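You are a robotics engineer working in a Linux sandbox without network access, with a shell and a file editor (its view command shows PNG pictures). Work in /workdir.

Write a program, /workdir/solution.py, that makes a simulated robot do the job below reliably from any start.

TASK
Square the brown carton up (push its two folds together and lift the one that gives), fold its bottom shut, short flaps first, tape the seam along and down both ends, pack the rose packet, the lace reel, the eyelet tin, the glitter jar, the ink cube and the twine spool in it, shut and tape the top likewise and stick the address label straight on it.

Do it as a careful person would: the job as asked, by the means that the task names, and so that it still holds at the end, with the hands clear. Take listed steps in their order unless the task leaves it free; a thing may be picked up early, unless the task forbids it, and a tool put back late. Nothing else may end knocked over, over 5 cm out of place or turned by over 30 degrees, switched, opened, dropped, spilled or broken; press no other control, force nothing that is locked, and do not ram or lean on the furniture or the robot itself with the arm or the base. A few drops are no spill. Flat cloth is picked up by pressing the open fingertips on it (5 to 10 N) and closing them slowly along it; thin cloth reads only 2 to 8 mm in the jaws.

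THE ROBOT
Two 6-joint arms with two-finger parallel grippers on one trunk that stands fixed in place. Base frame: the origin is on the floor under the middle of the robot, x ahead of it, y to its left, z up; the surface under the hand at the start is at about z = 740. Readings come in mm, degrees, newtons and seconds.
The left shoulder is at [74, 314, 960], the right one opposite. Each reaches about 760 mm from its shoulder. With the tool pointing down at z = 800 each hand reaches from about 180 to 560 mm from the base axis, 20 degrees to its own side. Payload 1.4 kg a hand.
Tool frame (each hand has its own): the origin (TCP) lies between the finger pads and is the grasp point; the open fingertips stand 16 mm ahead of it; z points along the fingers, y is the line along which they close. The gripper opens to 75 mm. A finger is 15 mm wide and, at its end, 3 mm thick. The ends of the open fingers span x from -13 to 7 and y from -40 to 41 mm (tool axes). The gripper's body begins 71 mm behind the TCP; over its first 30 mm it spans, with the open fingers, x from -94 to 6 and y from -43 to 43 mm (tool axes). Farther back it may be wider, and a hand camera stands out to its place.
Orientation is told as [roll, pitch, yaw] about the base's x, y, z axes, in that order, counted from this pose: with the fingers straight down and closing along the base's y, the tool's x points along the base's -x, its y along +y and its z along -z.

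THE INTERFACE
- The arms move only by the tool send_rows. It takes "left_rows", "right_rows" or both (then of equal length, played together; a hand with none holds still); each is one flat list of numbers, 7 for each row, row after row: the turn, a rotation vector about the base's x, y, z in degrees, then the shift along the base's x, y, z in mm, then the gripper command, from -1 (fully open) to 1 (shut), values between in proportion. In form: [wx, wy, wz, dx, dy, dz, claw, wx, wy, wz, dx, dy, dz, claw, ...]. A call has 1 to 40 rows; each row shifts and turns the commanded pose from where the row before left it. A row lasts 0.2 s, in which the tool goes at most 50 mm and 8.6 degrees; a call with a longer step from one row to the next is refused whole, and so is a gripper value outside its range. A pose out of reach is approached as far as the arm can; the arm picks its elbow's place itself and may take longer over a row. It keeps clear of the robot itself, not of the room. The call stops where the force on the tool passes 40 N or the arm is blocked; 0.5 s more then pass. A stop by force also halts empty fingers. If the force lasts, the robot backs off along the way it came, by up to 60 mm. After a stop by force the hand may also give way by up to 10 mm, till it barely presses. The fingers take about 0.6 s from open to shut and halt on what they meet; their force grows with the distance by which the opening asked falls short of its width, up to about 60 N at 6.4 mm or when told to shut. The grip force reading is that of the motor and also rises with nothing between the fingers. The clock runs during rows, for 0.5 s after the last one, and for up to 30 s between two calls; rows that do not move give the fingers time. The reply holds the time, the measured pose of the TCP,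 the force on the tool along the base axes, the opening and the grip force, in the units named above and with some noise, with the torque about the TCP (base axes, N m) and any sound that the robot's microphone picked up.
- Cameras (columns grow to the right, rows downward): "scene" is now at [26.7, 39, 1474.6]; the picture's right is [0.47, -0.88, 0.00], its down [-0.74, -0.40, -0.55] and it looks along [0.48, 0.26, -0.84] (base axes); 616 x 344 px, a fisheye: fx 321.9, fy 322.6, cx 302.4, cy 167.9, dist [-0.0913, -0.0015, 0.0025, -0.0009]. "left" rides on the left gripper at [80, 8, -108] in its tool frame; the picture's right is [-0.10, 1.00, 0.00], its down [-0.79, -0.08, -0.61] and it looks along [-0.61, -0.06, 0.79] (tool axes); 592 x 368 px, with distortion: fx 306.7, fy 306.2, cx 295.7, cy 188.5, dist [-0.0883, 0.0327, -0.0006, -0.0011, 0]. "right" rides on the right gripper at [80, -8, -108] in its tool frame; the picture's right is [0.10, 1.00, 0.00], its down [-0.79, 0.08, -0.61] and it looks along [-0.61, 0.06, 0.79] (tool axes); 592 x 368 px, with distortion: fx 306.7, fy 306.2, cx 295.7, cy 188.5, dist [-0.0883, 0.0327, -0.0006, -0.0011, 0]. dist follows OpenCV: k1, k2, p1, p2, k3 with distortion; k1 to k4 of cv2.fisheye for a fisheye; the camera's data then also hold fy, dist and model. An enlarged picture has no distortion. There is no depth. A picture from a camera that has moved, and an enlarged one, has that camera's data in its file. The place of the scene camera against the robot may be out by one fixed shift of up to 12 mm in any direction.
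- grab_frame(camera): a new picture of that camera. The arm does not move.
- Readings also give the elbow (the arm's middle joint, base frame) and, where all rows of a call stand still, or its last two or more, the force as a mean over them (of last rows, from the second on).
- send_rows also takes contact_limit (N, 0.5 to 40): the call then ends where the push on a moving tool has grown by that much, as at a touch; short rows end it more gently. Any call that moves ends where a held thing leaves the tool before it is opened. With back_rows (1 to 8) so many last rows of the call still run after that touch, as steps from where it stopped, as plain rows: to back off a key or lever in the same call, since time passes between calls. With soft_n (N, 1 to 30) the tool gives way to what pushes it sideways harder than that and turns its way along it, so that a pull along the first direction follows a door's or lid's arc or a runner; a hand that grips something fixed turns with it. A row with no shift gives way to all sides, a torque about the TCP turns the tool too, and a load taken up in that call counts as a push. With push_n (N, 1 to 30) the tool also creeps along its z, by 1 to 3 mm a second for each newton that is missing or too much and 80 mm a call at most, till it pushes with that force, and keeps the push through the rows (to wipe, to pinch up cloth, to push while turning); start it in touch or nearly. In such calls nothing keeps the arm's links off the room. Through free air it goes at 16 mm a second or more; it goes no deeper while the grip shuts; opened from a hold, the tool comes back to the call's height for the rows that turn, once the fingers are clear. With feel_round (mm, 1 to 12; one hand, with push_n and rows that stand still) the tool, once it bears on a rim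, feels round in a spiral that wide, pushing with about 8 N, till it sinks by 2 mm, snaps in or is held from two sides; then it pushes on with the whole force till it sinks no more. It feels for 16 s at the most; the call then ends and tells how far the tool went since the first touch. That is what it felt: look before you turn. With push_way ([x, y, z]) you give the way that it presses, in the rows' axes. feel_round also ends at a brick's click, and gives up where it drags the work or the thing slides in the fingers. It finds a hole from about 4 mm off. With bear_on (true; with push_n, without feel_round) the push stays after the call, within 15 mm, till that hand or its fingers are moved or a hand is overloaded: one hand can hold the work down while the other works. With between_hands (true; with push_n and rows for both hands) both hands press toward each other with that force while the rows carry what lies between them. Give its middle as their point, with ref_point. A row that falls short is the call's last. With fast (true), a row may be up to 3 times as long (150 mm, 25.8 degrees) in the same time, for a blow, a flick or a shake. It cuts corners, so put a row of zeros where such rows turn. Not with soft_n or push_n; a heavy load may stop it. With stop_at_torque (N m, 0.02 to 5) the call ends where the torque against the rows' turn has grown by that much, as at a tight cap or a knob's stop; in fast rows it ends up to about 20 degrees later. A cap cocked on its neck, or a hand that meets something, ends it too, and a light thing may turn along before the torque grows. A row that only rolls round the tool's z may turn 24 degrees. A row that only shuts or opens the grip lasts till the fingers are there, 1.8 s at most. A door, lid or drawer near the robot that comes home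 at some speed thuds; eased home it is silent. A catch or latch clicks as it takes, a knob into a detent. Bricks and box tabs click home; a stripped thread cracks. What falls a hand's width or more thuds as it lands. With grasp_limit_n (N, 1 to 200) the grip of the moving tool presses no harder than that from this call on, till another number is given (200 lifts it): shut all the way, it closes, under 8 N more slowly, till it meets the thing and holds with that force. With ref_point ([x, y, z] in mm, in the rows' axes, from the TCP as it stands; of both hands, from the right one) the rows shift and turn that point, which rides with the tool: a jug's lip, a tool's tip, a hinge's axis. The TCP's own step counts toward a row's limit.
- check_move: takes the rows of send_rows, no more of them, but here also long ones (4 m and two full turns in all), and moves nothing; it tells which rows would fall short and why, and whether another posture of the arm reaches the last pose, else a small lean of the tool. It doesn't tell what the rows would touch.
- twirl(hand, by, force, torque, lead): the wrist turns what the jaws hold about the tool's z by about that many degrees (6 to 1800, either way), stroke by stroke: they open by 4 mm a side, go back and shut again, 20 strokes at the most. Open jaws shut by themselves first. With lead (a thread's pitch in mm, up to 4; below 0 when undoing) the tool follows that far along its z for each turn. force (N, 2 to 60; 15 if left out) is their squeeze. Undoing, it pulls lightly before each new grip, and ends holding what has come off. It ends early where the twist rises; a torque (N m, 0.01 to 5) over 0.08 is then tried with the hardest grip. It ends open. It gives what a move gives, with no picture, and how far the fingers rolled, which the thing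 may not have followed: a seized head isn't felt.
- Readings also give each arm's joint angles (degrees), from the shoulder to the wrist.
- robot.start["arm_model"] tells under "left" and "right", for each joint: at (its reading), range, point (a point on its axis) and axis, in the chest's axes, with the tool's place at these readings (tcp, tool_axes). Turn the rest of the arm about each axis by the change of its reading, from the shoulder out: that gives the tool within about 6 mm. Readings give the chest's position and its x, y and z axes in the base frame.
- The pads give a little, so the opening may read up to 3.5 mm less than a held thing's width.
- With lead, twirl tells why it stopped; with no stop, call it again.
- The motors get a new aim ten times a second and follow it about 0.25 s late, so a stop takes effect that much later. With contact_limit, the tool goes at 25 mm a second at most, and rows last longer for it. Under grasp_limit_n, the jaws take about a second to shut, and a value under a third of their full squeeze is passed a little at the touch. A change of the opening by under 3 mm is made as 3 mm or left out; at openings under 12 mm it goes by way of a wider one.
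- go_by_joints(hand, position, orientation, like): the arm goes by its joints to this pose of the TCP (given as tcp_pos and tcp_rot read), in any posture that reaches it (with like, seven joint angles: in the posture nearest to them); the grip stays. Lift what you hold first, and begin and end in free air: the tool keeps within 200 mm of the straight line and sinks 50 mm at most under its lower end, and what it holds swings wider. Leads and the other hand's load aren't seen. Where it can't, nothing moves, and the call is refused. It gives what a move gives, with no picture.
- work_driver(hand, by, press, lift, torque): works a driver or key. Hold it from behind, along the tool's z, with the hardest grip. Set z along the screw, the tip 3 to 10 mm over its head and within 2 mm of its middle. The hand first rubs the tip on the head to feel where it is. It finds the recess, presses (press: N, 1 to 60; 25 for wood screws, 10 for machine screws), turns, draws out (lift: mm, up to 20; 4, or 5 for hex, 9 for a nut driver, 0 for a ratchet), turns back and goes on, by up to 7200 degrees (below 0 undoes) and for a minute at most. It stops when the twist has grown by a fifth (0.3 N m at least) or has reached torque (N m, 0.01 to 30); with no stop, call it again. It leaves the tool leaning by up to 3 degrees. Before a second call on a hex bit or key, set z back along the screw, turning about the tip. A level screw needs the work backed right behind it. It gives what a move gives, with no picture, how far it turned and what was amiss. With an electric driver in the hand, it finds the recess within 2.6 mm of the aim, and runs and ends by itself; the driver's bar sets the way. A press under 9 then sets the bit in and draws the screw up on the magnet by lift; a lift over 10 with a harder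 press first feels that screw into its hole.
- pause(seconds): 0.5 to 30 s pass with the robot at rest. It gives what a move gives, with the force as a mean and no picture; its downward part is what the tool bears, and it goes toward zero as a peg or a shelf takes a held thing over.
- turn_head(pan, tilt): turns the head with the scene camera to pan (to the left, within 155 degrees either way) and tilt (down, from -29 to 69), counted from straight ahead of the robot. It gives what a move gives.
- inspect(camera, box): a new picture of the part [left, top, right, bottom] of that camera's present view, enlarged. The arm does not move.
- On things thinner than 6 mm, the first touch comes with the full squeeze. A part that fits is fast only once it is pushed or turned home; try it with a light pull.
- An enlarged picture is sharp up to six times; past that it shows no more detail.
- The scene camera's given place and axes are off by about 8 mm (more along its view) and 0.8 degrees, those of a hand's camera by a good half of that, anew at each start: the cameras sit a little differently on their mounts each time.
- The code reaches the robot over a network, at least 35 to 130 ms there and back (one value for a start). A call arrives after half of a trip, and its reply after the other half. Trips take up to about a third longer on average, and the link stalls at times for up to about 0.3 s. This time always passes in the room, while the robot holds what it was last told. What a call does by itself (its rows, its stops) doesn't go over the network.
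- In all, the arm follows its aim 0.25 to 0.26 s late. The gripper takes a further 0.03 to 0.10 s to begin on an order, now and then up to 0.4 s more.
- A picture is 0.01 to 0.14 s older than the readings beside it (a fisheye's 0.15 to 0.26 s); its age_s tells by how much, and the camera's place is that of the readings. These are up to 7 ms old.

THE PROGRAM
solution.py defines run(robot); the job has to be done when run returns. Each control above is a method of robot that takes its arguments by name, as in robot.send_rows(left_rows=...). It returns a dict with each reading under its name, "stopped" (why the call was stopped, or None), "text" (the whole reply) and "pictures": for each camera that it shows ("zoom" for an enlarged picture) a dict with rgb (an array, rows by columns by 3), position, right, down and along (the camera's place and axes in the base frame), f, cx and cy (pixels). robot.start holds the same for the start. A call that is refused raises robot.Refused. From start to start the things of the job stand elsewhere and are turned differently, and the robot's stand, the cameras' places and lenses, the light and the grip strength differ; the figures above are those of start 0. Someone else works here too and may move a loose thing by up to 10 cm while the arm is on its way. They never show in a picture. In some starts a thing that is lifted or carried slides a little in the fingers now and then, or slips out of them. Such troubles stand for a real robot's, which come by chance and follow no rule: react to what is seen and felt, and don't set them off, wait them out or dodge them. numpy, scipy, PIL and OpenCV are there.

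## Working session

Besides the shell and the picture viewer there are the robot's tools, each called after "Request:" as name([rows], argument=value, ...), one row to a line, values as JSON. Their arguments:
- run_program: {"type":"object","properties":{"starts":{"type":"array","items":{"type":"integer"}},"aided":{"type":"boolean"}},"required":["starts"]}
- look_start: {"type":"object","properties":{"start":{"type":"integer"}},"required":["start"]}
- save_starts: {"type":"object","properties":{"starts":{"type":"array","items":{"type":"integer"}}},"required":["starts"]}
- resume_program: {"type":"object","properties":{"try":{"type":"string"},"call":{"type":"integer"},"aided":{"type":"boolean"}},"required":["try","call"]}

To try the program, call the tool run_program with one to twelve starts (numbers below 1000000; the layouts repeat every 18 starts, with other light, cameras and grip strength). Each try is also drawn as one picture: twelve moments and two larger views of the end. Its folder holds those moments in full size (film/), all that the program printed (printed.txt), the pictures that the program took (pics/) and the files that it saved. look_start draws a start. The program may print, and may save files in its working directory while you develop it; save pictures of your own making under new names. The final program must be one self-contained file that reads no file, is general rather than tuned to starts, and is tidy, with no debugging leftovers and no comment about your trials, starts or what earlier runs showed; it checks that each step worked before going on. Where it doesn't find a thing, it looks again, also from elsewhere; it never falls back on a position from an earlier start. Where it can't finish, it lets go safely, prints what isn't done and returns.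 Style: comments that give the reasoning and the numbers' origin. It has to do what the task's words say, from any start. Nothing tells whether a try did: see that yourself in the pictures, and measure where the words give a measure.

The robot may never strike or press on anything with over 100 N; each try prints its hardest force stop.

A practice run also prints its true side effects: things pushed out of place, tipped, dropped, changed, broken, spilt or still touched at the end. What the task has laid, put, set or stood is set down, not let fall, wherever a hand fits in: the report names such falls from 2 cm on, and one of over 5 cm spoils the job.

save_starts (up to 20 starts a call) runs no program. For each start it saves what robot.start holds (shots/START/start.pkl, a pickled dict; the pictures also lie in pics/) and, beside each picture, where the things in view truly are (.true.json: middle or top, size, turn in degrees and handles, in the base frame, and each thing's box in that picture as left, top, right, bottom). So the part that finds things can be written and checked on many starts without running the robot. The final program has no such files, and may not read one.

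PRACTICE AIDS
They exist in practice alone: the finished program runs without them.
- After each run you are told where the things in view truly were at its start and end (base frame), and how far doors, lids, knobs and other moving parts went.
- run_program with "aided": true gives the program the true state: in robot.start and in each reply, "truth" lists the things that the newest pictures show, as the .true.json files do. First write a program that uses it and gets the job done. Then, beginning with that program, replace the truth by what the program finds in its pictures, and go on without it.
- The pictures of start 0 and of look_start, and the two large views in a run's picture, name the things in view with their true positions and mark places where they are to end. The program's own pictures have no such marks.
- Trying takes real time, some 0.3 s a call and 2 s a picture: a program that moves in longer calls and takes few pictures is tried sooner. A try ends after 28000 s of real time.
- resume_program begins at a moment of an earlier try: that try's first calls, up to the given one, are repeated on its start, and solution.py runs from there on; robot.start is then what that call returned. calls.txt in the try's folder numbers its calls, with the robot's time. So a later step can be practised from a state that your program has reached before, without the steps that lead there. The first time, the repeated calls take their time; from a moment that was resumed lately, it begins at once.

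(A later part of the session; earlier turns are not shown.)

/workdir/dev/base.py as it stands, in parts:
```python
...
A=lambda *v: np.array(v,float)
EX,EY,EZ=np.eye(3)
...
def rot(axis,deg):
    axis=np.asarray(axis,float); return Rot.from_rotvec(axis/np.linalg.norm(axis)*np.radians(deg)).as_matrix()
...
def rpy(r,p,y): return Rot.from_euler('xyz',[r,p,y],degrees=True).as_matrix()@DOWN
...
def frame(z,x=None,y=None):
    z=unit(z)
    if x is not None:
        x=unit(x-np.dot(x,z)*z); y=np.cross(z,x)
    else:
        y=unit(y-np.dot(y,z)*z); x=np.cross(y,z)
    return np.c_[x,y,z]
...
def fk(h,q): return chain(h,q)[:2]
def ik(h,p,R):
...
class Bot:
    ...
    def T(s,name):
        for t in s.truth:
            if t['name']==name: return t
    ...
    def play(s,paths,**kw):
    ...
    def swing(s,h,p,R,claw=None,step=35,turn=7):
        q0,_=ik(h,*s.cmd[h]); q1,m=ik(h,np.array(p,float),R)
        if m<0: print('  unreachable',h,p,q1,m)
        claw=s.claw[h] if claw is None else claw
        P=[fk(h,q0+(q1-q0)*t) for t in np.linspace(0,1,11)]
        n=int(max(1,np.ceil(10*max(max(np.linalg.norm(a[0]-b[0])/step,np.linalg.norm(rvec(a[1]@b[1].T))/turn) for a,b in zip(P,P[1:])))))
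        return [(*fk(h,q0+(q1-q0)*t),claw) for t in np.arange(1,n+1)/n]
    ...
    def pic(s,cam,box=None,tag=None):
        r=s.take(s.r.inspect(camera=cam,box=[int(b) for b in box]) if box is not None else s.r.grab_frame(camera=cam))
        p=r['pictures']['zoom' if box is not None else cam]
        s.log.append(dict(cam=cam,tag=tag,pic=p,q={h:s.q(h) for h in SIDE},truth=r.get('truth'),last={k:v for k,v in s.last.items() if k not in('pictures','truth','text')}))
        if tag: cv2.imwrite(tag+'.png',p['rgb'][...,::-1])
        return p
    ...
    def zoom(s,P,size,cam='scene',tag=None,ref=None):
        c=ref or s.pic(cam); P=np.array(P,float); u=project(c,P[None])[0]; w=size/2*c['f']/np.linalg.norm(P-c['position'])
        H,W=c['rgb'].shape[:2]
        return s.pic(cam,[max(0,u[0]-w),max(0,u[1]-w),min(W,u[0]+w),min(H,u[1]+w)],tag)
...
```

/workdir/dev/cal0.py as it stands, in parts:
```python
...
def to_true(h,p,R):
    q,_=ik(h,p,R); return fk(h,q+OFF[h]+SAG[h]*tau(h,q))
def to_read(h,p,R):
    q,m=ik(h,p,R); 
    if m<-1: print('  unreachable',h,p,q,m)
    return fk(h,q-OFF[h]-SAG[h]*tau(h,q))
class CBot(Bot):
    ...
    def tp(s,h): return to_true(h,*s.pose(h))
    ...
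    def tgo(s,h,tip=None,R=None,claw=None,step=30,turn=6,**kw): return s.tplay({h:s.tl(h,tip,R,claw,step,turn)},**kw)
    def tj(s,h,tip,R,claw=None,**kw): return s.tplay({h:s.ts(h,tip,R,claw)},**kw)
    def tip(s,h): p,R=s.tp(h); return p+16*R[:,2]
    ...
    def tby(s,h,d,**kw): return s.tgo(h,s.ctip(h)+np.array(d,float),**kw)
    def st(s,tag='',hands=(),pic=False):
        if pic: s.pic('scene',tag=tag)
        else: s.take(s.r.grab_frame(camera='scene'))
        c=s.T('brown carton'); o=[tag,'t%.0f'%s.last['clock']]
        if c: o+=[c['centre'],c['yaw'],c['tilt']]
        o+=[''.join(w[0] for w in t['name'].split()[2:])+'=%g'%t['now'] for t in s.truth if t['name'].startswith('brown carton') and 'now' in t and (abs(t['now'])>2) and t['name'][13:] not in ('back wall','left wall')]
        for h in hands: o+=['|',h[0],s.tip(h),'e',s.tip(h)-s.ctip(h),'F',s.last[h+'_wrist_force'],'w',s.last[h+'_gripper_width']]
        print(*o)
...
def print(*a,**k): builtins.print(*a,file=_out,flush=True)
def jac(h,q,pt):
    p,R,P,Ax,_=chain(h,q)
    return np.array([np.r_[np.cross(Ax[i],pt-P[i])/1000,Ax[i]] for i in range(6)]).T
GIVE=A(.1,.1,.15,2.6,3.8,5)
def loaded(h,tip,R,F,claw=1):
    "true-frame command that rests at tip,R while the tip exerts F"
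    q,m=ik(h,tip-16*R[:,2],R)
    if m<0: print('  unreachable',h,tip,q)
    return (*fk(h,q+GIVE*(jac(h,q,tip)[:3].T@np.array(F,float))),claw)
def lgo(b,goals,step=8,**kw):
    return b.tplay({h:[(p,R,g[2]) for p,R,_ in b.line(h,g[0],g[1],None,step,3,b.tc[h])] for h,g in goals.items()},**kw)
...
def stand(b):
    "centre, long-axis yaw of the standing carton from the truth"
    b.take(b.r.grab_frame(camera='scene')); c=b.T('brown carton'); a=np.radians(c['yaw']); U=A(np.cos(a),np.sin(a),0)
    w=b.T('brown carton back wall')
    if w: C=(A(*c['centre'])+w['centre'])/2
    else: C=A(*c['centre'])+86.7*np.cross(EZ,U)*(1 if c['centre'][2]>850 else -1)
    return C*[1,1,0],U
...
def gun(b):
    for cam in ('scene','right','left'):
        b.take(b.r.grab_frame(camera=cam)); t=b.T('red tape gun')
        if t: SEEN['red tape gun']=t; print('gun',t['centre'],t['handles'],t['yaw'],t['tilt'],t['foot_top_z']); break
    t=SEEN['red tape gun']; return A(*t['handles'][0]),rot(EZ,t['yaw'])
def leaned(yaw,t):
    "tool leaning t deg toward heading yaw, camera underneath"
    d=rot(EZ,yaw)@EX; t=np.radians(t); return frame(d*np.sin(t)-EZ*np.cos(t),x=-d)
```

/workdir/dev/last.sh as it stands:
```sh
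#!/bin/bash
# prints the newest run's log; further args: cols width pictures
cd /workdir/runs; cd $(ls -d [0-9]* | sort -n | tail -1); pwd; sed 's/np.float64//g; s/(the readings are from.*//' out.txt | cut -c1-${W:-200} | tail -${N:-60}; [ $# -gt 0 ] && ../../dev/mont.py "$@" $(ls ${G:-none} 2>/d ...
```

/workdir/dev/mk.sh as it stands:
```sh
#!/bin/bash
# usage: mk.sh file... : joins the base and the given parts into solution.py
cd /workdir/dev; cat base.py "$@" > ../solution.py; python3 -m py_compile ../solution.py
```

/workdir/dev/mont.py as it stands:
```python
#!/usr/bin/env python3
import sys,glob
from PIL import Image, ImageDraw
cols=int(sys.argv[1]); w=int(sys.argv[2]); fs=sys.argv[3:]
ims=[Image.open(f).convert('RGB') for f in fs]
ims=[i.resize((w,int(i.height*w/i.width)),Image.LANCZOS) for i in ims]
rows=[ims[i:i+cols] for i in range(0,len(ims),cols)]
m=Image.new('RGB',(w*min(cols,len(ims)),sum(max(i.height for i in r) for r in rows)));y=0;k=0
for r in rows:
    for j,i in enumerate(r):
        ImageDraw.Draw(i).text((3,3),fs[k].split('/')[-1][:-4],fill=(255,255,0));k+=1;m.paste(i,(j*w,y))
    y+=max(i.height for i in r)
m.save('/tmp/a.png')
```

Request:
resume_program(try="032_start0", call=200, aided=true)

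```text
start 0: the program ran to its end; ended at 309 s after 53 calls; force stops 0; side effects: order box back bottom is still touched; order box front bottom is still touched; order gun is still touched; picture: runs/035_start0/film.png
truly, at the start (base frame, mm): brown carton middle [405.0, 35.0, 742.0], turned -90.0 degrees; rose packet middle [387.0, 220.0, 757.0], turned 75.0 degrees; brown carton inside top [360.0, 35.0, 828.0], turned -90.0 degrees; lace reel middle [267.0, 219.0, 753.0], turned 16.0 degrees; eyelet tin middle [332.0, 386.0, 753.0], turned 11.0 degrees; glitter jar middle [620.0, 325.0, 759.0], turned 45.0 degrees; ink cube middle [603.0, 218.0, 752.0], turned 109.0 degrees; twine spool middle [607.0, 117.0, 759.0], turned -140.0 degrees; address label middle [640.0, -180.0, 815.0], turned -90.0 degrees; brown carton back bottom flap middle [311.0, -135.0, 752.0], turned to 0.0 degrees (shut 90.0, open 0.0); brown carton front bottom flap middle [311.0, 35.0, 742.0], turned to 0.0 degrees (shut 90.0, open 0.0); brown carton left bottom flap middle [315.0, 70.0, 749.0], turned to 0.0 degrees (shut 90.0, open 0.0); brown carton back wall middle [405.0, -135.0, 752.0], turned to 178.0 degrees (shut 90.0, open 0.0); brown carton left wall middle [405.0, 70.0, 749.0], turned to 2.0 degrees (shut 90.0, open 0.0); brown carton back top flap middle [499.0, -135.0, 752.0], turned to 0.0 degrees (shut 90.0, open 0.0); second stapler arm middle [417.0, 485.0, 781.0], turned to -0.0 degrees (shut 0.0, open 9.0)
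truly, at the end (base frame, mm): brown carton inside top [391.0, -13.0, 921.0], turned -1.0 degrees; lace reel middle [267.0, 219.0, 753.0], turned 16.0 degrees; glitter jar middle [620.0, 325.0, 759.0], turned 45.0 degrees; ink cube middle [603.0, 218.0, 752.0], turned 109.0 degrees; twine spool middle [607.0, 117.0, 759.0], turned -140.0 degrees; address label middle [640.0, -180.0, 815.0], turned -90.0 degrees; brown carton left bottom flap middle [315.0, -14.0, 917.0], turned to 98.3 degrees (shut 90.0, open 0.0); red tape gun middle [323.0, -310.0, 820.0], turned 64.0 degrees; brown carton left wall middle [272.0, -12.0, 876.0], turned to 87.7 degrees (shut 90.0, open 0.0); brown carton front bottom flap middle [390.0, -57.0, 927.0], turned to 90.4 degrees (shut 90.0, open 0.0); brown carton back bottom flap middle [398.0, 30.0, 927.0], turned to 90.5 degrees (shut 90.0, open 0.0); brown carton back wall middle [398.0, 73.0, 876.0], turned to 92.3 degrees (shut 90.0, open 0.0); brown carton left top flap middle [272.0, -12.0, 787.0], turned to -0.0 degrees (shut 90.0, open 0.0); brown carton back top flap middle [398.0, 73.0, 783.0], turned to 1.3 degrees (shut 90.0, open 0.0); parcel tape roll middle [435.0, -590.0, 764.0], turned -90.0 degrees; label feeder middle [666.0, -180.0, 777.0], turned -90.0 degrees
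truly, parts that move: brown carton back bottom flap turns from 90 (shut) to 0 (open) degrees: 0 at the start, 0 to 90.5 on the way, 90.5 at the end; brown carton front bottom flap turns from 90 (shut) to 0 (open) degrees: 0 at the start, 0 to 90.5 on the way, 90.4 at the end; brown carton left bottom flap turns from 90 (shut) to 0 (open) degrees: 0 at the start, 0 to 98.3 on the way, 98.3 at the end; brown carton back wall turns from 90 (shut) to 0 (open) degrees: 178 at the start, 92.3 to 178 on the way, 92.3 at the end; brown carton left wall turns from 90 (shut) to 0 (open) degrees: 2 at the start, 2 to 87.7 on the way, 87.7 at the end; brown carton back top flap turns from 90 (shut) to 0 (open) degrees: 0 at the start, 0 to 5.4 on the way, 1.3 at the end; second stapler arm turns from 0 (shut) to 9 (open) degrees: -0 at the start, -0 to -0 on the way, -0 at the end; brown carton right bottom flap turns from 90 (shut) to 0 (open) degrees: 98.8 at the start, 98.8 to 98.8 on the way, 98.8 at the end
```

```bash
cd /workdir; N=22 W=260 G='e.png g.png h.png h2.png i.png j.png k.png l.png' dev/last.sh 3 500
```

```text
/workdir/runs/035_start0
a t258 [389.0, -94.0, 876.0] -1.0 90 fbf=88.1 lbf=98.3 bbf=45 btf=5.4 | l [ 322.9   -2.3 1002.9] e [ 1.3 -1.9 -5.4] F [3.9, -4.0, 2.5] w 74.5 | r [391.2 -50.3 931.5] e [0.1 3.6 0.9] F [-3.7, -2.1, 4.9] w 0.0
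b t262 [389.0, -96.0, 876.0] -1.0 90 fbf=90.3 lbf=98.3 bbf=89.7 btf=4 | l [326.6 -14.6 932. ] e [ 5.1 -6.2  2.7] F [-1.4, 2.1, 8.7] w 74.5 | r [391.4 -50.7 930.1] e [ 0.3  3.2 -0.5] F [-0.1, -1.5, 2.9] w 0.0
c t264 [389.0, -97.0, 876.0] -1.0 90 fbf=90.5 lbf=98.3 bbf=90.5 btf=3.2 | l [326.2 -15.  929.7] e [ 17.2 -18.9  14.1] F [-3.6, 4.3, 18.0] w 74.5 | r [391.4 -50.9 929.9] e [ 0.3  3.1 -0.7] F [-1.2, -3.5, 4.0] w 0.0
d t268 [389.0, -99.0, 876.0] -1.0 90 lbf=98.3 fbf=90.5 bbf=90.5 ftf=2.4 | l [326.2 -16.5 929.9] e [ 17.2 -20.5  14.2] F [-4.5, 2.0, 16.9] w 74.5 | r [ 390.6 -182.6  987.8] e [-0.6  1.4 -7.7] F [-3.9, 0.4, -2.3] w 0.0
gun [419.0, -416.0, 769.0] [[330.0, -449.0, 769.0]] 10.0 0 [740.0, 798.0]
f t280 [389.0, -100.0, 876.0] -1.0 90 lbf=98.3 fbf=90.4 bbf=90.5 ftf=2.8 | r [ 366.2 -443.   754. ] e [ 1.4  1.3 -5.5] F [0.4, -0.7, -1.6] w 56.0
g t282 [389.0, -100.0, 876.0] -1.0 90 lbf=98.3 fbf=90.4 bbf=90.5 ftf=2.8 | r [ 366.2 -444.1  755. ] e [ 1.4  0.3 -4.5] F [-0.3, 0.5, 0.3] w 21.8
gun [418.0, -411.0, 769.0] [[329.0, -443.0, 770.0]] 9.0 0 [740.0, 799.0]
h t284 [389.0, -100.0, 876.0] -1.0 90 lbf=98.3 fbf=90.4 bbf=90.5 ftf=2.8 | r [ 355.7 -441.1  792.1] e [-9.1  3.2 -7.4] F [-0.6, 0.9, -6.3] w 21.8
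gun [407.0, -409.0, 803.0] [[318.0, -441.0, 807.0]] 9.0 3 [767.0, 839.0]
h t284 r [ 351.9 -439.1  807.8] [ -0.2 -24.3  10.3] err [-8.6  3.3 -7.4] [-0.4  2.2 -0.1] F [-0.6, 0.9, -6.3] w 21.8 60.4 
gun [323.0, -310.0, 797.0] [[298.0, -402.0, 801.0]] 64.0 3 [760.0, 833.0]
i t289 [389.0, -100.0, 876.0] -1.0 90 lbf=98.3 fbf=90.4 bbf=90.5 ftf=2.8 | r [ 318.6 -364.8  754.3] e [ 3.1  1.9 -0.2] F [0.0, -2.1, 16.6] w 21.8
gun [326.0, -304.0, 769.0] [[301.0, -396.0, 769.0]] 64.0 0 [740.0, 798.0]
j t305 [390.0, -100.0, 876.0] -1.0 90 lbf=98.3 fbf=90.4 bbf=90.5 ftf=2.9 | r [ 321.3 -354.5  754.7] e [ 0.6  2.7 -6. ] F [-1.1, -0.9, -1.0] w 55.8
[-35.2  25.6 137.4  20.3  67.7  79.8]
k t307 [390.0, -100.0, 876.0] -1.0 90 lbf=98.3 fbf=90.4 bbf=90.5 ftf=2.9 | r [ 321.9 -355.1  754.5] e [ 1.3  2.  -6.2] F [2.2, -2.0, 0.9] w 21.8
gun [325.0, -304.0, 769.0] [[299.0, -395.0, 769.0]] 64.0 0 [740.0, 798.0]
k t307 r [ 318.5 -356.2  770.7] [   0.8   22.6 -115.6] err [ 1.2  2.1 -6.1] [-0.   0.   0.1] F [2.2, -2.0, 0.9] w 21.8 59.9 
l t309 [390.0, -100.0, 876.0] -1.0 90 lbf=98.3 fbf=90.4 bbf=90.5 ftf=2.9 | r [ 319.5 -360.1  808.7] e [ -1.2  -3.  -12. ] F [0.7, 0.9, -6.9] w 21.8
gun [323.0, -310.0, 820.0] [[298.0, -402.0, 824.0]] 64.0 3 [783.0, 856.0]
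l t309 r [ 317.4 -361.3  824.2] [   1.    20.1 -115.2] err [ -0.8  -2.4 -11.7] [-2.3  1.1  0.5] F [0.7, 0.9, -6.9] w 21.8 60.0 
```

View /tmp/a.png

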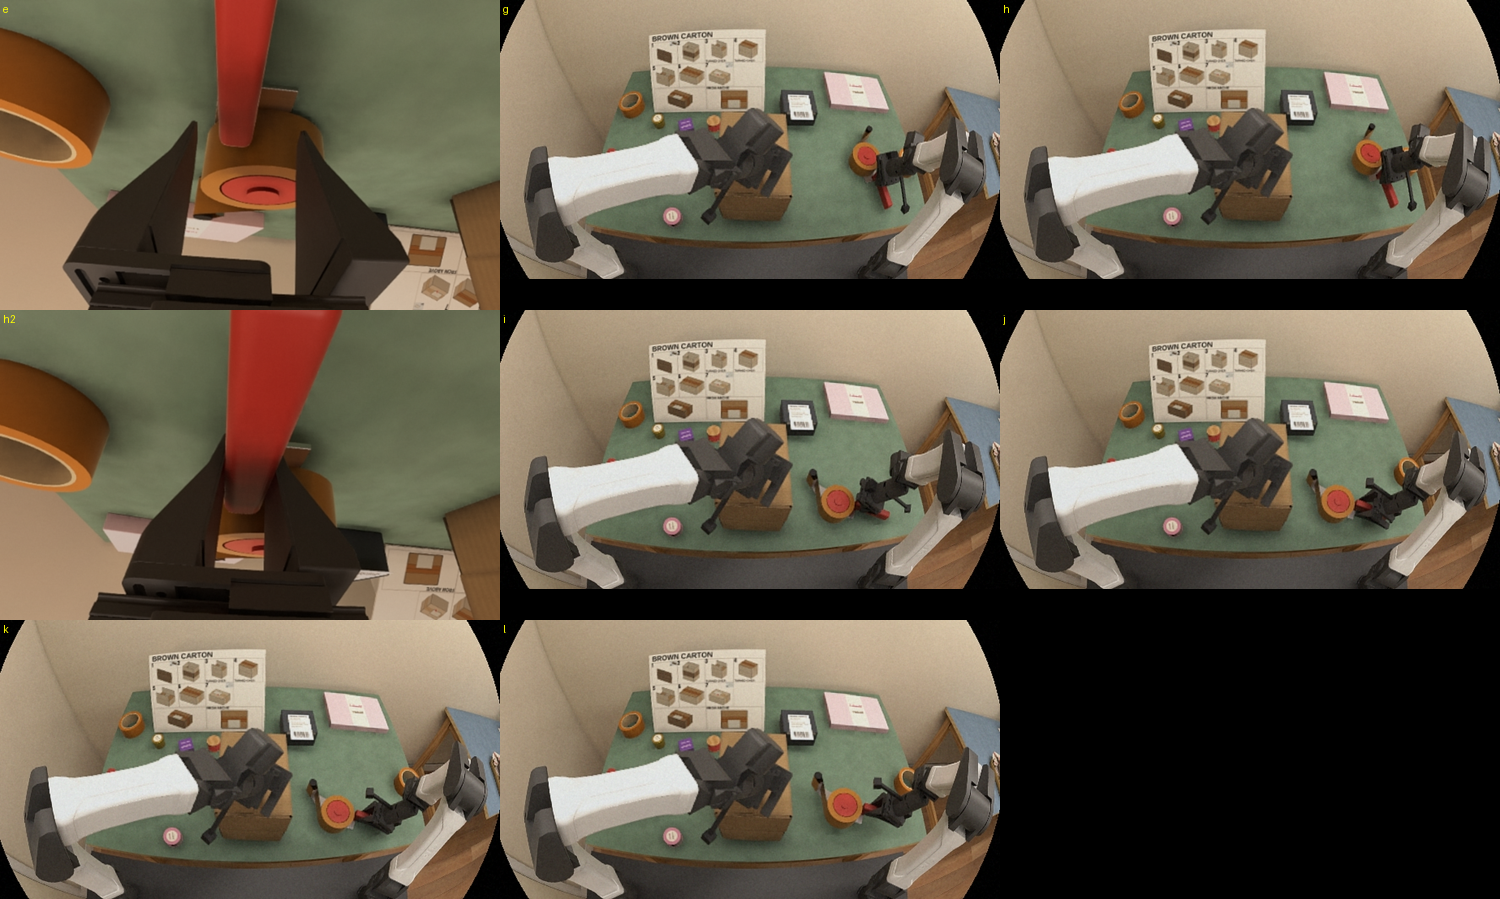

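```bash
cd /workdir; tail -3 runs/035_start0/calls.txt; cat >> dev/cal0.py <<'E'
class Gun:
    "gun in the right hand; rel = (origin, axes) in the tool frame"
    ROLLER=A(234,-33,0); COM=A(125,10,-5)
    def __init__(s,b,rel): s.b=b; s.o,s.M=rel
    def now(s): p,R=s.b.tp('right'); return p+R@s.o,R@s.M
    def roller(s): O,G=s.now(); return O+G@s.ROLLER
    def cmd(s,roller,e,psi,F=(0,0,0)):
        G=rot(EZ,psi)@rot(EY,e)@rot(EX,90); O=roller-G@s.ROLLER; R=G@s.M.T; p=O-R@s.o
        q,m=ik('right',p,R)
        if m<0: print('  unreachable gun',q)
        t=jac('right',q,roller)[:3].T@np.array(F,float)+jac('right',q,O+G@s.COM)[:3].T@A(0,0,4.8)
        return (*fk('right',q+GIVE*t),1)
    def show(s,tag):
        O,G=s.now(); print('   ',tag,'roller',s.roller(),'e %.1f'%np.degrees(np.arcsin(-G[2,0])),'g3',G[:,2]*57.3,'F',s.b.last['right_wrist_force'],'w',s.b.last['right_gripper_width'])
Rk=rpy(0.8,22.6,-115.6); pk,Rk=to_true('right',A(318.5,-356.2,770.7),Rk)
REL=(Rk.T@(A(299,-395,769)-pk),Rk.T@rot(EZ,64))
E
cat > dev/e19.py <<'E'
def run(robot):
    b=CBot(robot); C,U=stand(b); U=U*np.sign(U[0]); N=np.cross(EZ,U); psi=np.degrees(np.arctan2(U[1],U[0])); print(C,U,REL)
    g=Gun(b,REL); g.show('start'); gun(b); print(g.now()[0]); ref=b.pic('scene')
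    P=lambda s,z: C+s*U+(930+z)*EZ
    def to(s,z,e,F=(0,0),tag=None,step=6):
        lgo(b,{'right':g.cmd(P(s,z),e,psi,F[0]*U+F[1]*EZ)},step=step); g.show(f'{s} {z} {e}')
        if tag: b.st(tag); b.zoom(g.roller()+[0,0,30],260,tag=tag,ref=ref)
    b.tby('right',[0,0,120])
    p,R,_=g.cmd(P(170,60)-N*120,75,psi); b.play({'right':b.swing('right',*to_read('right',p,R))}); b.tc['right']=(p,R); b.st('a',['right'],True); gun(b); print(g.now()[0])
    to(170,60,75,tag='b',step=20); to(160,-40,75,step=12,tag='c'); gun(b); print(g.now()[0])
    to(136,-40,75,(-4,0),'d',3)
    to(136,-20,75,(-4,0),'e',4); to(136,0,75,(-4,0),None,4)
    to(132.5,9,72,(-3,-3),'f',3); to(123.5,12.5,70,(0,-5),None,3)
    to(100,12.5,70,(-1,-5),'g',4);to(70,12.5,70,(-1,-5),'h',4); b.pic('left',tag='h2')
E
dev/mk.sh cal0.py e19.py
```

```text
251 308.7 s send_rows
252 308.8 s grab_frame
253 309.0 s grab_frame
```

Request:
resume_program(try="035_start0", call=253, aided=true)

```text
start 0: the program crashed; ended at 316 s after 8 calls; force stops 0; side effects: order box back bottom is still touched; order box front bottom is still touched; order gun is still touched; picture: runs/036_start0/film.png
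truly, at the start (base frame, mm): brown carton middle [405.0, 35.0, 742.0], turned -90.0 degrees; rose packet middle [387.0, 220.0, 757.0], turned 75.0 degrees; brown carton inside top [360.0, 35.0, 828.0], turned -90.0 degrees; lace reel middle [267.0, 219.0, 753.0], turned 16.0 degrees; eyelet tin middle [332.0, 386.0, 753.0], turned 11.0 degrees; glitter jar middle [620.0, 325.0, 759.0], turned 45.0 degrees; ink cube middle [603.0, 218.0, 752.0], turned 109.0 degrees; twine spool middle [607.0, 117.0, 759.0], turned -140.0 degrees; address label middle [640.0, -180.0, 815.0], turned -90.0 degrees; brown carton back bottom flap middle [311.0, -135.0, 752.0], turned to 0.0 degrees (shut 90.0, open 0.0); brown carton front bottom flap middle [311.0, 35.0, 742.0], turned to 0.0 degrees (shut 90.0, open 0.0); brown carton left bottom flap middle [315.0, 70.0, 749.0], turned to 0.0 degrees (shut 90.0, open 0.0); brown carton back wall middle [405.0, -135.0, 752.0], turned to 178.0 degrees (shut 90.0, open 0.0); brown carton left wall middle [405.0, 70.0, 749.0], turned to 2.0 degrees (shut 90.0, open 0.0); brown carton back top flap middle [499.0, -135.0, 752.0], turned to 0.0 degrees (shut 90.0, open 0.0); second stapler arm middle [417.0, 485.0, 781.0], turned to -0.0 degrees (shut 0.0, open 9.0)
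truly, at the end (base frame, mm): brown carton inside top [391.0, -13.0, 921.0], turned -1.0 degrees; lace reel middle [267.0, 219.0, 753.0], turned 16.0 degrees; glitter jar middle [620.0, 325.0, 759.0], turned 45.0 degrees; ink cube middle [603.0, 218.0, 752.0], turned 109.0 degrees; twine spool middle [607.0, 117.0, 759.0], turned -140.0 degrees; address label middle [640.0, -180.0, 815.0], turned -90.0 degrees; brown carton left bottom flap middle [315.0, -14.0, 917.0], turned to 98.3 degrees (shut 90.0, open 0.0); red tape gun middle [462.0, -251.0, 1053.0], turned 172.0 degrees; brown carton left wall middle [272.0, -12.0, 876.0], turned to 87.7 degrees (shut 90.0, open 0.0); brown carton front bottom flap middle [390.0, -57.0, 927.0], turned to 90.4 degrees (shut 90.0, open 0.0); brown carton back bottom flap middle [398.0, 30.0, 927.0], turned to 90.5 degrees (shut 90.0, open 0.0); brown carton back wall middle [398.0, 73.0, 876.0], turned to 92.3 degrees (shut 90.0, open 0.0); brown carton left top flap middle [272.0, -12.0, 787.0], turned to -0.0 degrees (shut 90.0, open 0.0); brown carton back top flap middle [398.0, 72.0, 783.0], turned to 1.2 degrees (shut 90.0, open 0.0); label feeder middle [666.0, -180.0, 777.0], turned -90.0 degrees
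truly, parts that move: brown carton back bottom flap turns from 90 (shut) to 0 (open) degrees: 0 at the start, 0 to 90.5 on the way, 90.5 at the end; brown carton front bottom flap turns from 90 (shut) to 0 (open) degrees: 0 at the start, 0 to 90.5 on the way, 90.4 at the end; brown carton left bottom flap turns from 90 (shut) to 0 (open) degrees: 0 at the start, 0 to 98.3 on the way, 98.3 at the end; brown carton back wall turns from 90 (shut) to 0 (open) degrees: 178 at the start, 92.3 to 178 on the way, 92.3 at the end; brown carton left wall turns from 90 (shut) to 0 (open) degrees: 2 at the start, 2 to 87.7 on the way, 87.7 at the end; brown carton back top flap turns from 90 (shut) to 0 (open) degrees: 0 at the start, 0 to 1.3 on the way, 1.2 at the end; second stapler arm turns from 0 (shut) to 9 (open) degrees: -0 at the start, -0 to -0 on the way, -0 at the end; brown carton right bottom flap turns from 90 (shut) to 0 (open) degrees: 98.8 at the start, 98.8 to 98.8 on the way, 98.8 at the end
Traceback (most recent call last):
  File "solution.py", line 261, in run
    to(170,60,75,tag='b',step=20); to(160,-40,75,step=12,tag='c'); gun(b); print(g.now()[0])
    ~~^^^^^^^^^^^^^^^^^^^^^^^^^^^
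  File "solution.py", line 257, in to
    lgo(b,{'right':g.cmd(P(s,z),e,psi,F[0]*U+F[1]*EZ)},step=step); g.show(f'{s} {z} {e}')
    ~~~^^^^^^^^^^^^^^^^^^^^^^^^^^^^^^^^^^^^^^^^^^^^^^^^^^^^^^^^^^
  File "solution.py", line 208, in lgo
    return b.tplay({h:[(p,R,g[2]) for p,R,_ in b.line(h,g[0],g[1],None,step,3,b.tc[h])] for h,g in goals.items()},**kw)
           ~~~~~~~^^^^^^^^^^^^^^^^^^^^^^^^^^^^^^^^^^^^^^^^^^^^^^^^^^^^^^^^^^^^^^^^^^^^^^^^^^^^^^^^^^^^^^^^^^^^^^^^^^^^^
  File "solution.py", line 167, in tplay
    ok=s.play({h:[(*to_read(h,p,R),c) for p,R,c in v] for h,v in paths.items()},**kw)
  File "solution.py", line 86, in play
    r=s.take(s.r.send_rows(**args,**kw))
             ~~~~~~~~~~~~~^^^^^^^^^^^^^
Refused: row 1 steps farther than a row can; nothing moved
```

```bash
cd /workdir; N=42 W=260 G='a.png b.png c.png d.png e.png f.png g.png h.png h2.png' dev/last.sh 3 500
```

```text
/workdir/runs/036_start0
[394.  -13.5   0. ] [ 1. -0.  0.] (array([-37.1,  -3.3, -14.6]), array([[ 0.9,  0. ,  0.4],
       [ 0. , -1. , -0. ],
       [ 0.4,  0. , -0.9]]))
    start roller [ 428.1 -203.1  815.1] e 2.5 g3 [ 1.   2.2 57.2] F [0.4, 0.2, -5.8] w 21.8
gun [323.0, -310.0, 820.0] [[298.0, -402.0, 824.0]] 64.0 3 [783.0, 856.0]
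[ 297.2 -399.6  825.2]
  unreachable gun [  3.3  45.6  13.8  95.6  23.4 -79.3]
  unreachable right [ 511.6 -134.1 1164.7] [  3.3  45.2  14.   93.7  21.2 -81.1] -5.689858484412312
  unreachable right [ 511.9 -130.5 1169.6] [  3.6  44.3  15.2  91.9  20.3 -80.8] -3.883771427191263
  ! right hand out of reach, approached as far as the arm can: row 22 (row 22: joint 4 at its end (1 is at the shoulder); short by 6.0 mm and 3.0 degrees)
  stopped: None
a t316 [390.0, -100.0, 876.0] -1.0 90 lbf=98.3 fbf=90.4 bbf=90.5 ftf=2.9 | r [ 484.2 -235.1 1088.6] e [ -29.1 -116.1  -71. ] F [-1.4, 0.2, -4.3] w 21.8
gun [462.0, -251.0, 1053.0] [[510.0, -247.0, 1135.0]] 172.0 69 [891.0, 1215.0]
[ 506.1 -251.6 1128.3]
  unreachable gun [ 17.9  47.   13.8  71.8  32.2 -54.1]
```

View /tmp/a.png

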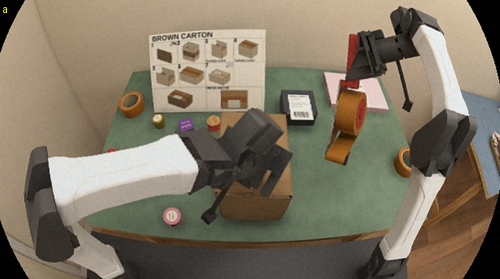

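```bash
cd /workdir; python3 - <<'E'
s=open('dev/e19.py').read()
s=s.replace("p,R,_=g.cmd(P(170,60)-N*120,75,psi); b.play({'right':b.swing('right',*to_read('right',p,R))}); b.tc['right']=(p,R)","p,R,_=g.cmd(P(110,40)-N*170,70,psi); b.tj('right',p+16*R[:,2],R)")
s=s.replace("to(170,60,75,tag='b',step=20); to(160,-40,75,step=12,tag='c')","to(125,50,72,tag='b',step=20); to(165,15,72,step=15); to(160,-40,75,step=12,tag='c')")
open('dev/e19.py','w').write(s)
E
dev/mk.sh cal0.py e19.py
```

```text
(no output)
```

Request:
resume_program(try="035_start0", call=253, aided=true)

```text
start 0: the program ran to its end; ended at 340 s after 33 calls; force stops 0; side effects: order box back bottom is still touched; order box front bottom is still touched; order gun is still touched; picture: runs/037_start0/film.png
truly, at the start (base frame, mm): brown carton middle [405.0, 35.0, 742.0], turned -90.0 degrees; rose packet middle [387.0, 220.0, 757.0], turned 75.0 degrees; brown carton inside top [360.0, 35.0, 828.0], turned -90.0 degrees; lace reel middle [267.0, 219.0, 753.0], turned 16.0 degrees; eyelet tin middle [332.0, 386.0, 753.0], turned 11.0 degrees; glitter jar middle [620.0, 325.0, 759.0], turned 45.0 degrees; ink cube middle [603.0, 218.0, 752.0], turned 109.0 degrees; twine spool middle [607.0, 117.0, 759.0], turned -140.0 degrees; address label middle [640.0, -180.0, 815.0], turned -90.0 degrees; brown carton back bottom flap middle [311.0, -135.0, 752.0], turned to 0.0 degrees (shut 90.0, open 0.0); brown carton front bottom flap middle [311.0, 35.0, 742.0], turned to 0.0 degrees (shut 90.0, open 0.0); brown carton left bottom flap middle [315.0, 70.0, 749.0], turned to 0.0 degrees (shut 90.0, open 0.0); brown carton back wall middle [405.0, -135.0,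 752.0], turned to 178.0 degrees (shut 90.0, open 0.0); brown carton left wall middle [405.0, 70.0, 749.0], turned to 2.0 degrees (shut 90.0, open 0.0); brown carton back top flap middle [499.0, -135.0, 752.0], turned to 0.0 degrees (shut 90.0, open 0.0); second stapler arm middle [417.0, 485.0, 781.0], turned to -0.0 degrees (shut 0.0, open 9.0)
truly, at the end (base frame, mm): brown carton middle [390.0, -100.0, 876.0], turned -1.0 degrees; brown carton inside top [391.0, -13.0, 921.0], turned -1.0 degrees; lace reel middle [267.0, 219.0, 753.0], turned 16.0 degrees; glitter jar middle [620.0, 325.0, 759.0], turned 45.0 degrees; ink cube middle [603.0, 218.0, 752.0], turned 109.0 degrees; twine spool middle [607.0, 117.0, 759.0], turned -140.0 degrees; address label middle [640.0, -180.0, 815.0], turned -90.0 degrees; brown carton left bottom flap middle [315.0, -14.0, 917.0], turned to 98.3 degrees (shut 90.0, open 0.0); red tape gun middle [449.0, -12.0, 1091.0], turned -14.0 degrees; brown carton left wall middle [272.0, -12.0, 876.0], turned to 87.7 degrees (shut 90.0, open 0.0); brown carton front bottom flap middle [390.0, -57.0, 927.0], turned to 90.4 degrees (shut 90.0, open 0.0); brown carton back bottom flap middle [398.0, 30.0, 927.0], turned to 90.5 degrees (shut 90.0, open 0.0); brown carton back wall middle [399.0, 73.0, 876.0], turned to 92.3 degrees (shut 90.0, open 0.0); brown carton right bottom flap middle [473.0, -13.0, 917.0], turned to 98.8 degrees (shut 90.0, open 0.0); brown carton left top flap middle [272.0, -12.0, 787.0], turned to -0.0 degrees (shut 90.0, open 0.0); brown carton right wall middle [516.0, -15.0, 876.0], turned to 87.7 degrees (shut 90.0, open 0.0)
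truly, parts that move: brown carton back bottom flap turns from 90 (shut) to 0 (open) degrees: 0 at the start, 0 to 90.5 on the way, 90.5 at the end; brown carton front bottom flap turns from 90 (shut) to 0 (open) degrees: 0 at the start, 0 to 90.4 on the way, 90.4 at the end; brown carton left bottom flap turns from 90 (shut) to 0 (open) degrees: 0 at the start, 0 to 98.3 on the way, 98.3 at the end; brown carton back wall turns from 90 (shut) to 0 (open) degrees: 178 at the start, 92.3 to 178 on the way, 92.3 at the end; brown carton left wall turns from 90 (shut) to 0 (open) degrees: 2 at the start, 2 to 87.7 on the way, 87.7 at the end; brown carton back top flap turns from 90 (shut) to 0 (open) degrees: 0 at the start, 0 to 0 on the way, 0 at the end; second stapler arm turns from 0 (shut) to 9 (open) degrees: -0 at the start, -0 to -0 on the way, -0 at the end; brown carton left top flap turns from 90 (shut) to 0 (open) degrees: -0 at the start, -0 to -0 on the way, -0 at the end
```

```bash
cd /workdir; N=32 W=200 G='a.png b.png c.png d.png e.png f.png g.png h.png h2.png' dev/last.sh 3 500
```

```text
/workdir/runs/037_start0
  unreachable gun [ -3.5  25.2  47.   93.6  21.2 -96.4]
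  unreachable right [ 464.8 -180.7 1172.4] [ -3.5  25.   46.8  92.5  18.6 -97.6] -4.458249747456605
  unreachable right [ 464.5 -177.6 1175.8] [ -3.2  24.1  48.   90.8  17.8 -97.3] -2.787416478953176
  unreachable right [ 450.7 -217.6 1135. ] [ -7.5  22.   55.7  89.   25.2 -75.5] -1.0309430820573482
  unreachable right [ 455.  -208.8 1143.7] [ -6.5  22.7  53.5  89.9  23.5 -81. ] -1.892050014391117
  unreachable right [ 458.8 -199.7 1152.9] [ -5.5  23.5  51.3  90.8  21.9 -86.5] -2.7528754702849483
  unreachable right [ 462.1 -190.3 1162.4] [ -4.5  24.2  49.   91.6  20.3 -92.1] -3.613364951118868
  unreachable right [ 464.7 -180.7 1172.4] [ -3.5  25.   46.8  92.5  18.6 -97.6] -4.473465376579128
a t318 [390.0, -100.0, 876.0] -1.0 90 lbf=98.3 fbf=90.4 bbf=90.5 | r [ 466.3 -165.4 1163.7] e [-0.7  0.3 -3.7] F [-5.4, 2.2, -7.8] w 21.8
gun [495.0, -180.0, 1130.0] [[448.0, -175.0, 1213.0]] -8.0 88 [964.0, 1297.0]
[ 453.1 -177.9 1208.4]
    125 50 72 roller [518.3 -19.4 987.4] e 72.3 g3 [ -1.6 -57.2   2.2] F [-7.2, -1.8, -10.3] w 21.8
b t321 [390.0, -100.0, 876.0] -1.0 90 lbf=98.3 fbf=90.4 bbf=90.5
    165 15 72 roller [556.9 -21.2 950. ] e 72.5 g3 [ -1.9 -57.2   2.6] F [-4.2, -1.2, -4.6] w 21.8
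    160 -40 75 roller [549.9 -21.6 892.2] e 75.7 g3 [ -1.6 -57.2   2.7] F [6.1, 1.9, -0.1] w 21.8
c t324 [390.0, -100.0, 876.0] -1.0 90 lbf=98.3 fbf=90.4 bbf=90.5 rbf=98.8 rw=87.7
gun [558.0, -10.0, 1044.0] [[520.0, -4.0, 1131.0]] -13.0 87 [879.0, 1210.0]
[ 525.2   -9.9 1127. ]
    136 -40 75 roller [531.6 -19.3 896.2] e 75.2 g3 [ -1.6 -57.2   2.3] F [8.9, 0.3, -1.4] w 21.8
d t328 [390.0, -100.0, 876.0] -1.0 90 lbf=98.3 fbf=90.4 bbf=90.5 rbf=98.8 rw=87.7
    136 -20 75 roller [531.4 -19.3 917.5] e 74.8 g3 [ -1.7 -57.2   2.4] F [-1.9, -2.0, -7.9] w 21.8
e t330 [390.0, -100.0, 876.0] -1.0 90 lbf=98.3 fbf=90.4 bbf=90.5 rbf=98.8 rw=87.7
  ! heard: rip
    136 0 75 roller [500.5 -13.4 935.6] e 80.2 g3 [ -0.7 -57.3   1.3] F [-5.4, -0.8, -4.8] w 21.8
  ! heard: rip
    132.5 9 72 roller [491.  -16.3 936.8] e 78.4 g3 [ -1.3 -57.3   2. ] F [5.3, 1.2, 1.6] w 21.8
f t334 [390.0, -100.0, 876.0] -1.0 90 lbf=98.3 fbf=90.4 bbf=90.5 rbf=98.8 rw=87.7
    123.5 12.5 70 roller [501.5 -25.4 937.6] e 73.5 g3 [ -2.7 -57.1   3.3] F [4.4, 0.0, 0.3] w 21.8
    100 12.5 70 roller [478.7 -24.  937.3] e 73.3 g3 [ -2.3 -57.2   3.4] F [4.5, 0.4, 0.7] w 21.8
g t337 [390.0, -100.0, 876.0] -1.0 90 lbf=98.3 fbf=90.4 bbf=90.5 rbf=98.8 rw=87.7
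    70 12.5 70 roller [444.2 -23.6 937.6] e 73.8 g3 [ -2.2 -57.2   3.5] F [2.7, 1.3, 0.3] w 21.8
h t340 [390.0, -100.0, 876.0] -1.0 90 lbf=98.3 fbf=90.4 bbf=90.5 rbf=98.8 rw=87.7
```

View /tmp/a.png

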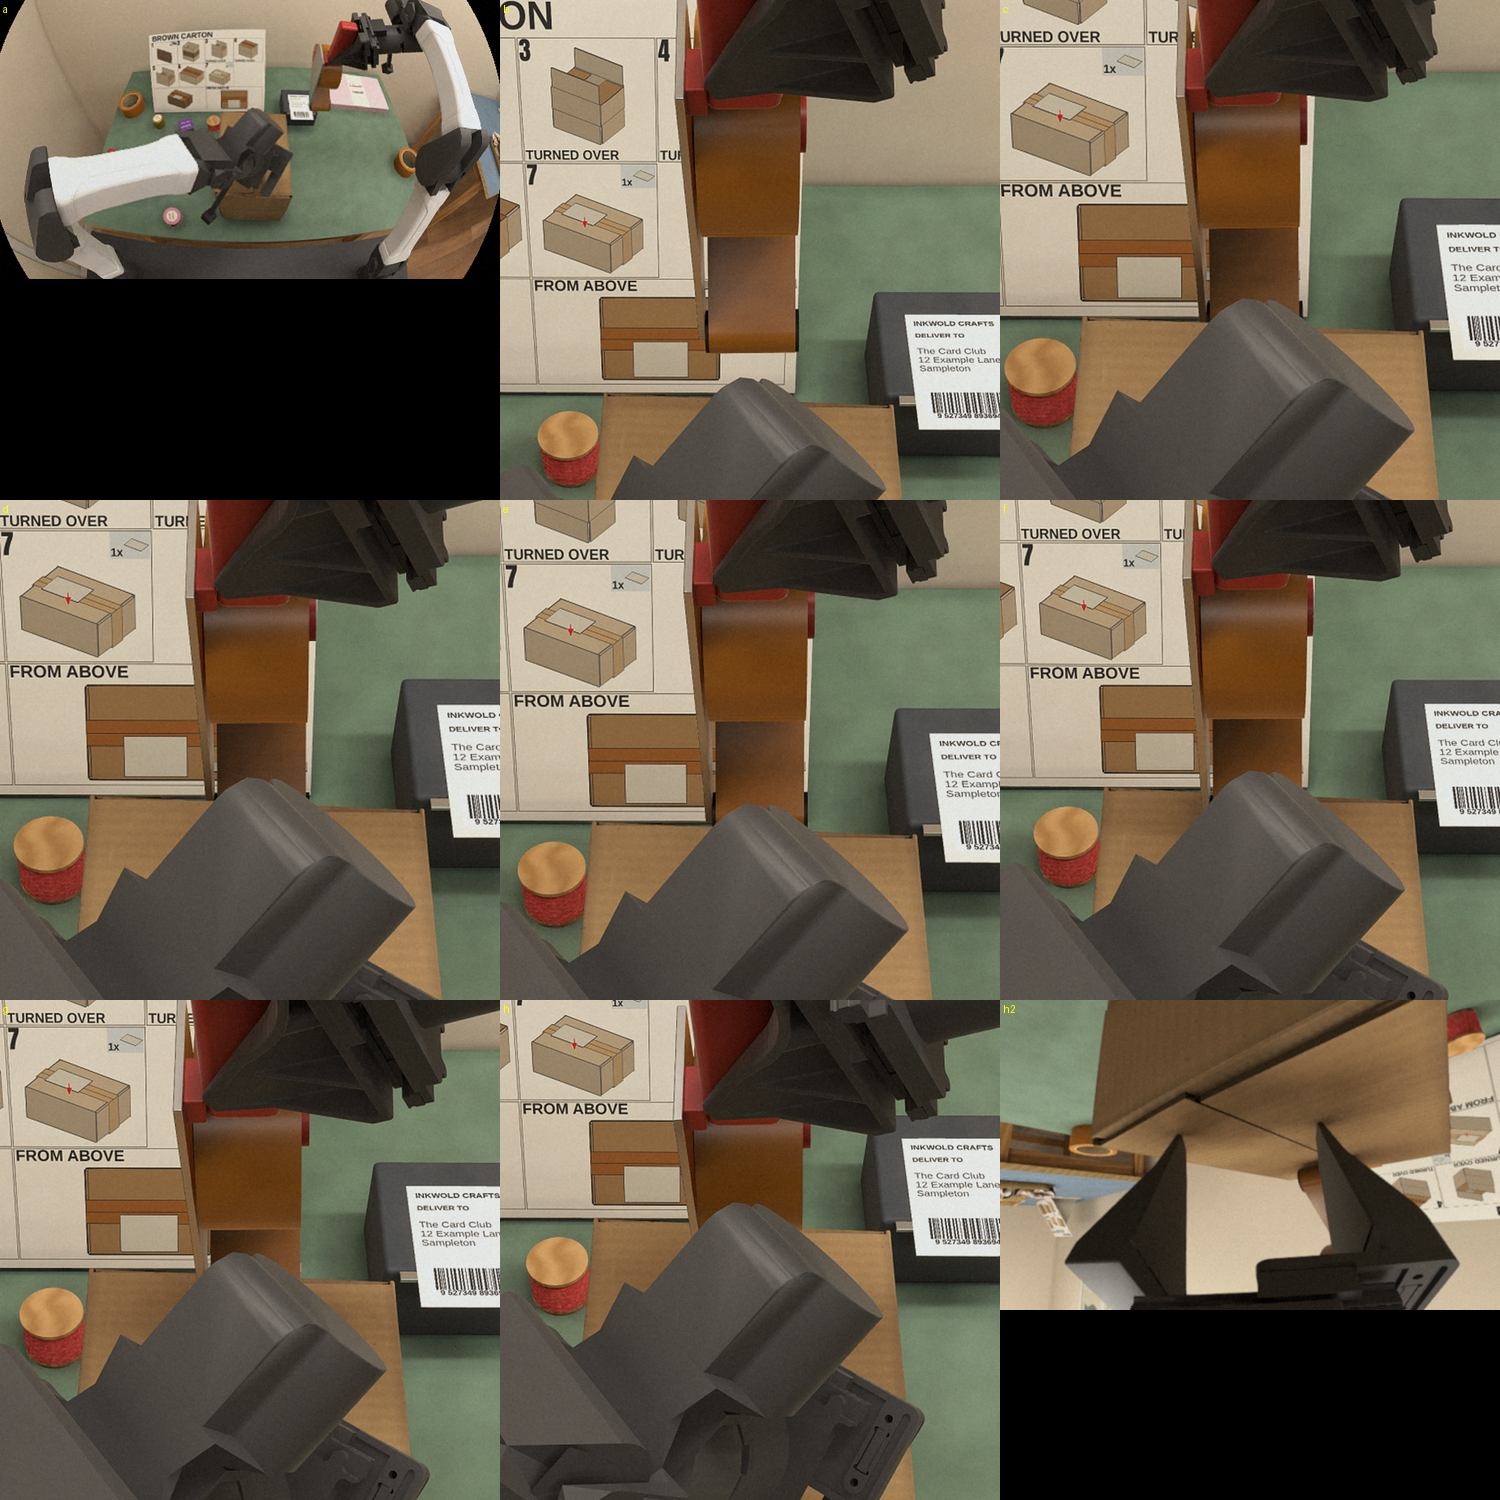

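```bash
cd /workdir; tail -1 runs/037_start0/calls.txt; cat > dev/e20.py <<'E'
def run(robot):
    b=CBot(robot); C,U=stand(b); U=U*np.sign(U[0]); N=np.cross(EZ,U); psi=np.degrees(np.arctan2(U[1],U[0])); print(C,U)
    g=Gun(b,REL); g.show('start'); ref=b.pic('scene')
    P=lambda s,z: C+s*U+(926+z)*EZ
    b.tc['right']=g.cmd(C+70*U+942.5*EZ,70,psi,-U-5*EZ)[:2]; b.cmd['right']=to_read('right',*b.tc['right'])
    RL=leaned(-35,35); b.tc['left']=loaded('left',A(393.5,-11,0)-70*EX+EZ*930+3*RL[:,0],RL,A(0,0,-12),-1)[:2]; b.cmd['left']=to_read('left',*b.tc['left'])
    def to(s,z,e,F=(0,0),tag=None,step=6):
        lgo(b,{'right':g.cmd(P(s,z),e,psi,F[0]*U+F[1]*EZ)},step=step); g.show(f'{s} {z} {e}')
        if tag: b.st(tag); b.zoom(g.roller()+[0,0,10],260,tag=tag,ref=ref)
    b.tgo('left',b.tip('left')+[0,0,5],RL,step=6); b.tby('left',[0,0,20]); b.st('up')
    R=frame(-N*np.sin(.75)-EZ*np.cos(.75),x=-U)
    b.tgo('left',C+58*N-20*U+EZ*965,R,1); b.st('a',['left']); b.zoom(C+EZ*930,330,tag='a',ref=ref)
    b.tgo('left',C+58*N-20*U+EZ*932,step=6); lgo(b,{'left':loaded('left',C+58*N-20*U+EZ*930,R,A(0,0,-10))},step=3); b.st('a2',['left'])
    to(20,12.5,60,(-1,-5),'b',5); to(-60,12.5,48,(-1,-5),'c',5); to(-115,12.5,40,(-1,-4),'d',5)
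    to(-126,12,40,(-1,-3),None,3); to(-134,7,40,(1,-2),'e',3); to(-136,-5,40,(2.5,-1),'f',3); to(-136,-50,40,(3,-1),'g',4)
    for e in (48,55,62,70): to(-136,-50,e,(3,0),f'h{e}',3)
    to(-150,-50,70,(0,0),'i',3); to(-170,-30,70,(0,0),'j',5);to(-170,40,70,(0,0),'k',10)
E
dev/mk.sh cal0.py e20.py
```

```text
286 340.2 s grab_frame
```

Request:
resume_program(try="037_start0", call=286, aided=true)

```text
start 0: the program ran to its end; ended at 391 s after 51 calls; force stops 0; side effects: order box back bottom is still touched; order gun is still touched; picture: runs/038_start0/film.png
truly, at the start (base frame, mm): brown carton middle [405.0, 35.0, 742.0], turned -90.0 degrees; rose packet middle [387.0, 220.0, 757.0], turned 75.0 degrees; brown carton inside top [360.0, 35.0, 828.0], turned -90.0 degrees; lace reel middle [267.0, 219.0, 753.0], turned 16.0 degrees; eyelet tin middle [332.0, 386.0, 753.0], turned 11.0 degrees; glitter jar middle [620.0, 325.0, 759.0], turned 45.0 degrees; ink cube middle [603.0, 218.0, 752.0], turned 109.0 degrees; twine spool middle [607.0, 117.0, 759.0], turned -140.0 degrees; address label middle [640.0, -180.0, 815.0], turned -90.0 degrees; brown carton back bottom flap middle [311.0, -135.0, 752.0], turned to 0.0 degrees (shut 90.0, open 0.0); brown carton front bottom flap middle [311.0, 35.0, 742.0], turned to 0.0 degrees (shut 90.0, open 0.0); brown carton left bottom flap middle [315.0, 70.0, 749.0], turned to 0.0 degrees (shut 90.0, open 0.0); brown carton back wall middle [405.0, -135.0, 752.0], turned to 178.0 degrees (shut 90.0, open 0.0); brown carton left wall middle [405.0, 70.0, 749.0], turned to 2.0 degrees (shut 90.0, open 0.0); brown carton back top flap middle [499.0, -135.0, 752.0], turned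 to 0.0 degrees (shut 90.0, open 0.0); second stapler arm middle [417.0, 485.0, 781.0], turned to -0.0 degrees (shut 0.0, open 9.0)
truly, at the end (base frame, mm): brown carton middle [390.0, -102.0, 876.0], turned -1.0 degrees; rose packet middle [364.0, 318.0, 757.0], turned 100.0 degrees; brown carton inside top [391.0, -16.0, 921.0], turned -1.0 degrees; lace reel middle [267.0, 219.0, 753.0], turned 16.0 degrees; eyelet tin middle [332.0, 386.0, 753.0], turned 11.0 degrees; glitter jar middle [620.0, 325.0, 759.0], turned 45.0 degrees; twine spool middle [607.0, 117.0, 759.0], turned -140.0 degrees; address label middle [640.0, -180.0, 815.0], turned -90.0 degrees; brown carton back bottom flap middle [398.0, 28.0, 928.0], turned to 88.9 degrees (shut 90.0, open 0.0); brown carton back wall middle [399.0, 71.0, 876.0], turned to 92.3 degrees (shut 90.0, open 0.0); red tape gun middle [218.0, -17.0, 1126.0], turned -36.0 degrees; brown carton left bottom flap middle [315.0, -16.0, 917.0], turned to 98.3 degrees (shut 90.0, open 0.0); brown carton front bottom flap middle [390.0, -59.0, 928.0], turned to 88.3 degrees (shut 90.0, open 0.0); brown carton left wall middle [272.0, -14.0, 876.0], turned to 87.7 degrees (shut 90.0, open 0.0); brown carton back top flap middle [399.0, 71.0, 783.0], turned to -0.3 degrees (shut 90.0, open 0.0); brown carton left top flap middle [272.0, -14.0, 786.0], turned to -0.0 degrees (shut 90.0, open 0.0)
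truly, parts that move: brown carton back bottom flap turns from 90 (shut) to 0 (open) degrees: 0 at the start, 0 to 90.5 on the way, 88.9 at the end; brown carton front bottom flap turns from 90 (shut) to 0 (open) degrees: 0 at the start, 0 to 90.4 on the way, 88.3 at the end; brown carton left bottom flap turns from 90 (shut) to 0 (open) degrees: 0 at the start, 0 to 98.3 on the way, 98.3 at the end; brown carton back wall turns from 90 (shut) to 0 (open) degrees: 178 at the start, 92.3 to 178 on the way, 92.3 at the end; brown carton left wall turns from 90 (shut) to 0 (open) degrees: 2 at the start, 2 to 87.7 on the way, 87.7 at the end; brown carton back top flap turns from 90 (shut) to 0 (open) degrees: 0 at the start, -0.3 to 0.3 on the way, -0.3 at the end; second stapler arm turns from 0 (shut) to 9 (open) degrees: -0 at the start, -0 to -0 on the way, -0 at the end; brown carton left top flap turns from 90 (shut) to 0 (open) degrees: -0 at the start, -0 to -0 on the way, -0 at the end
```

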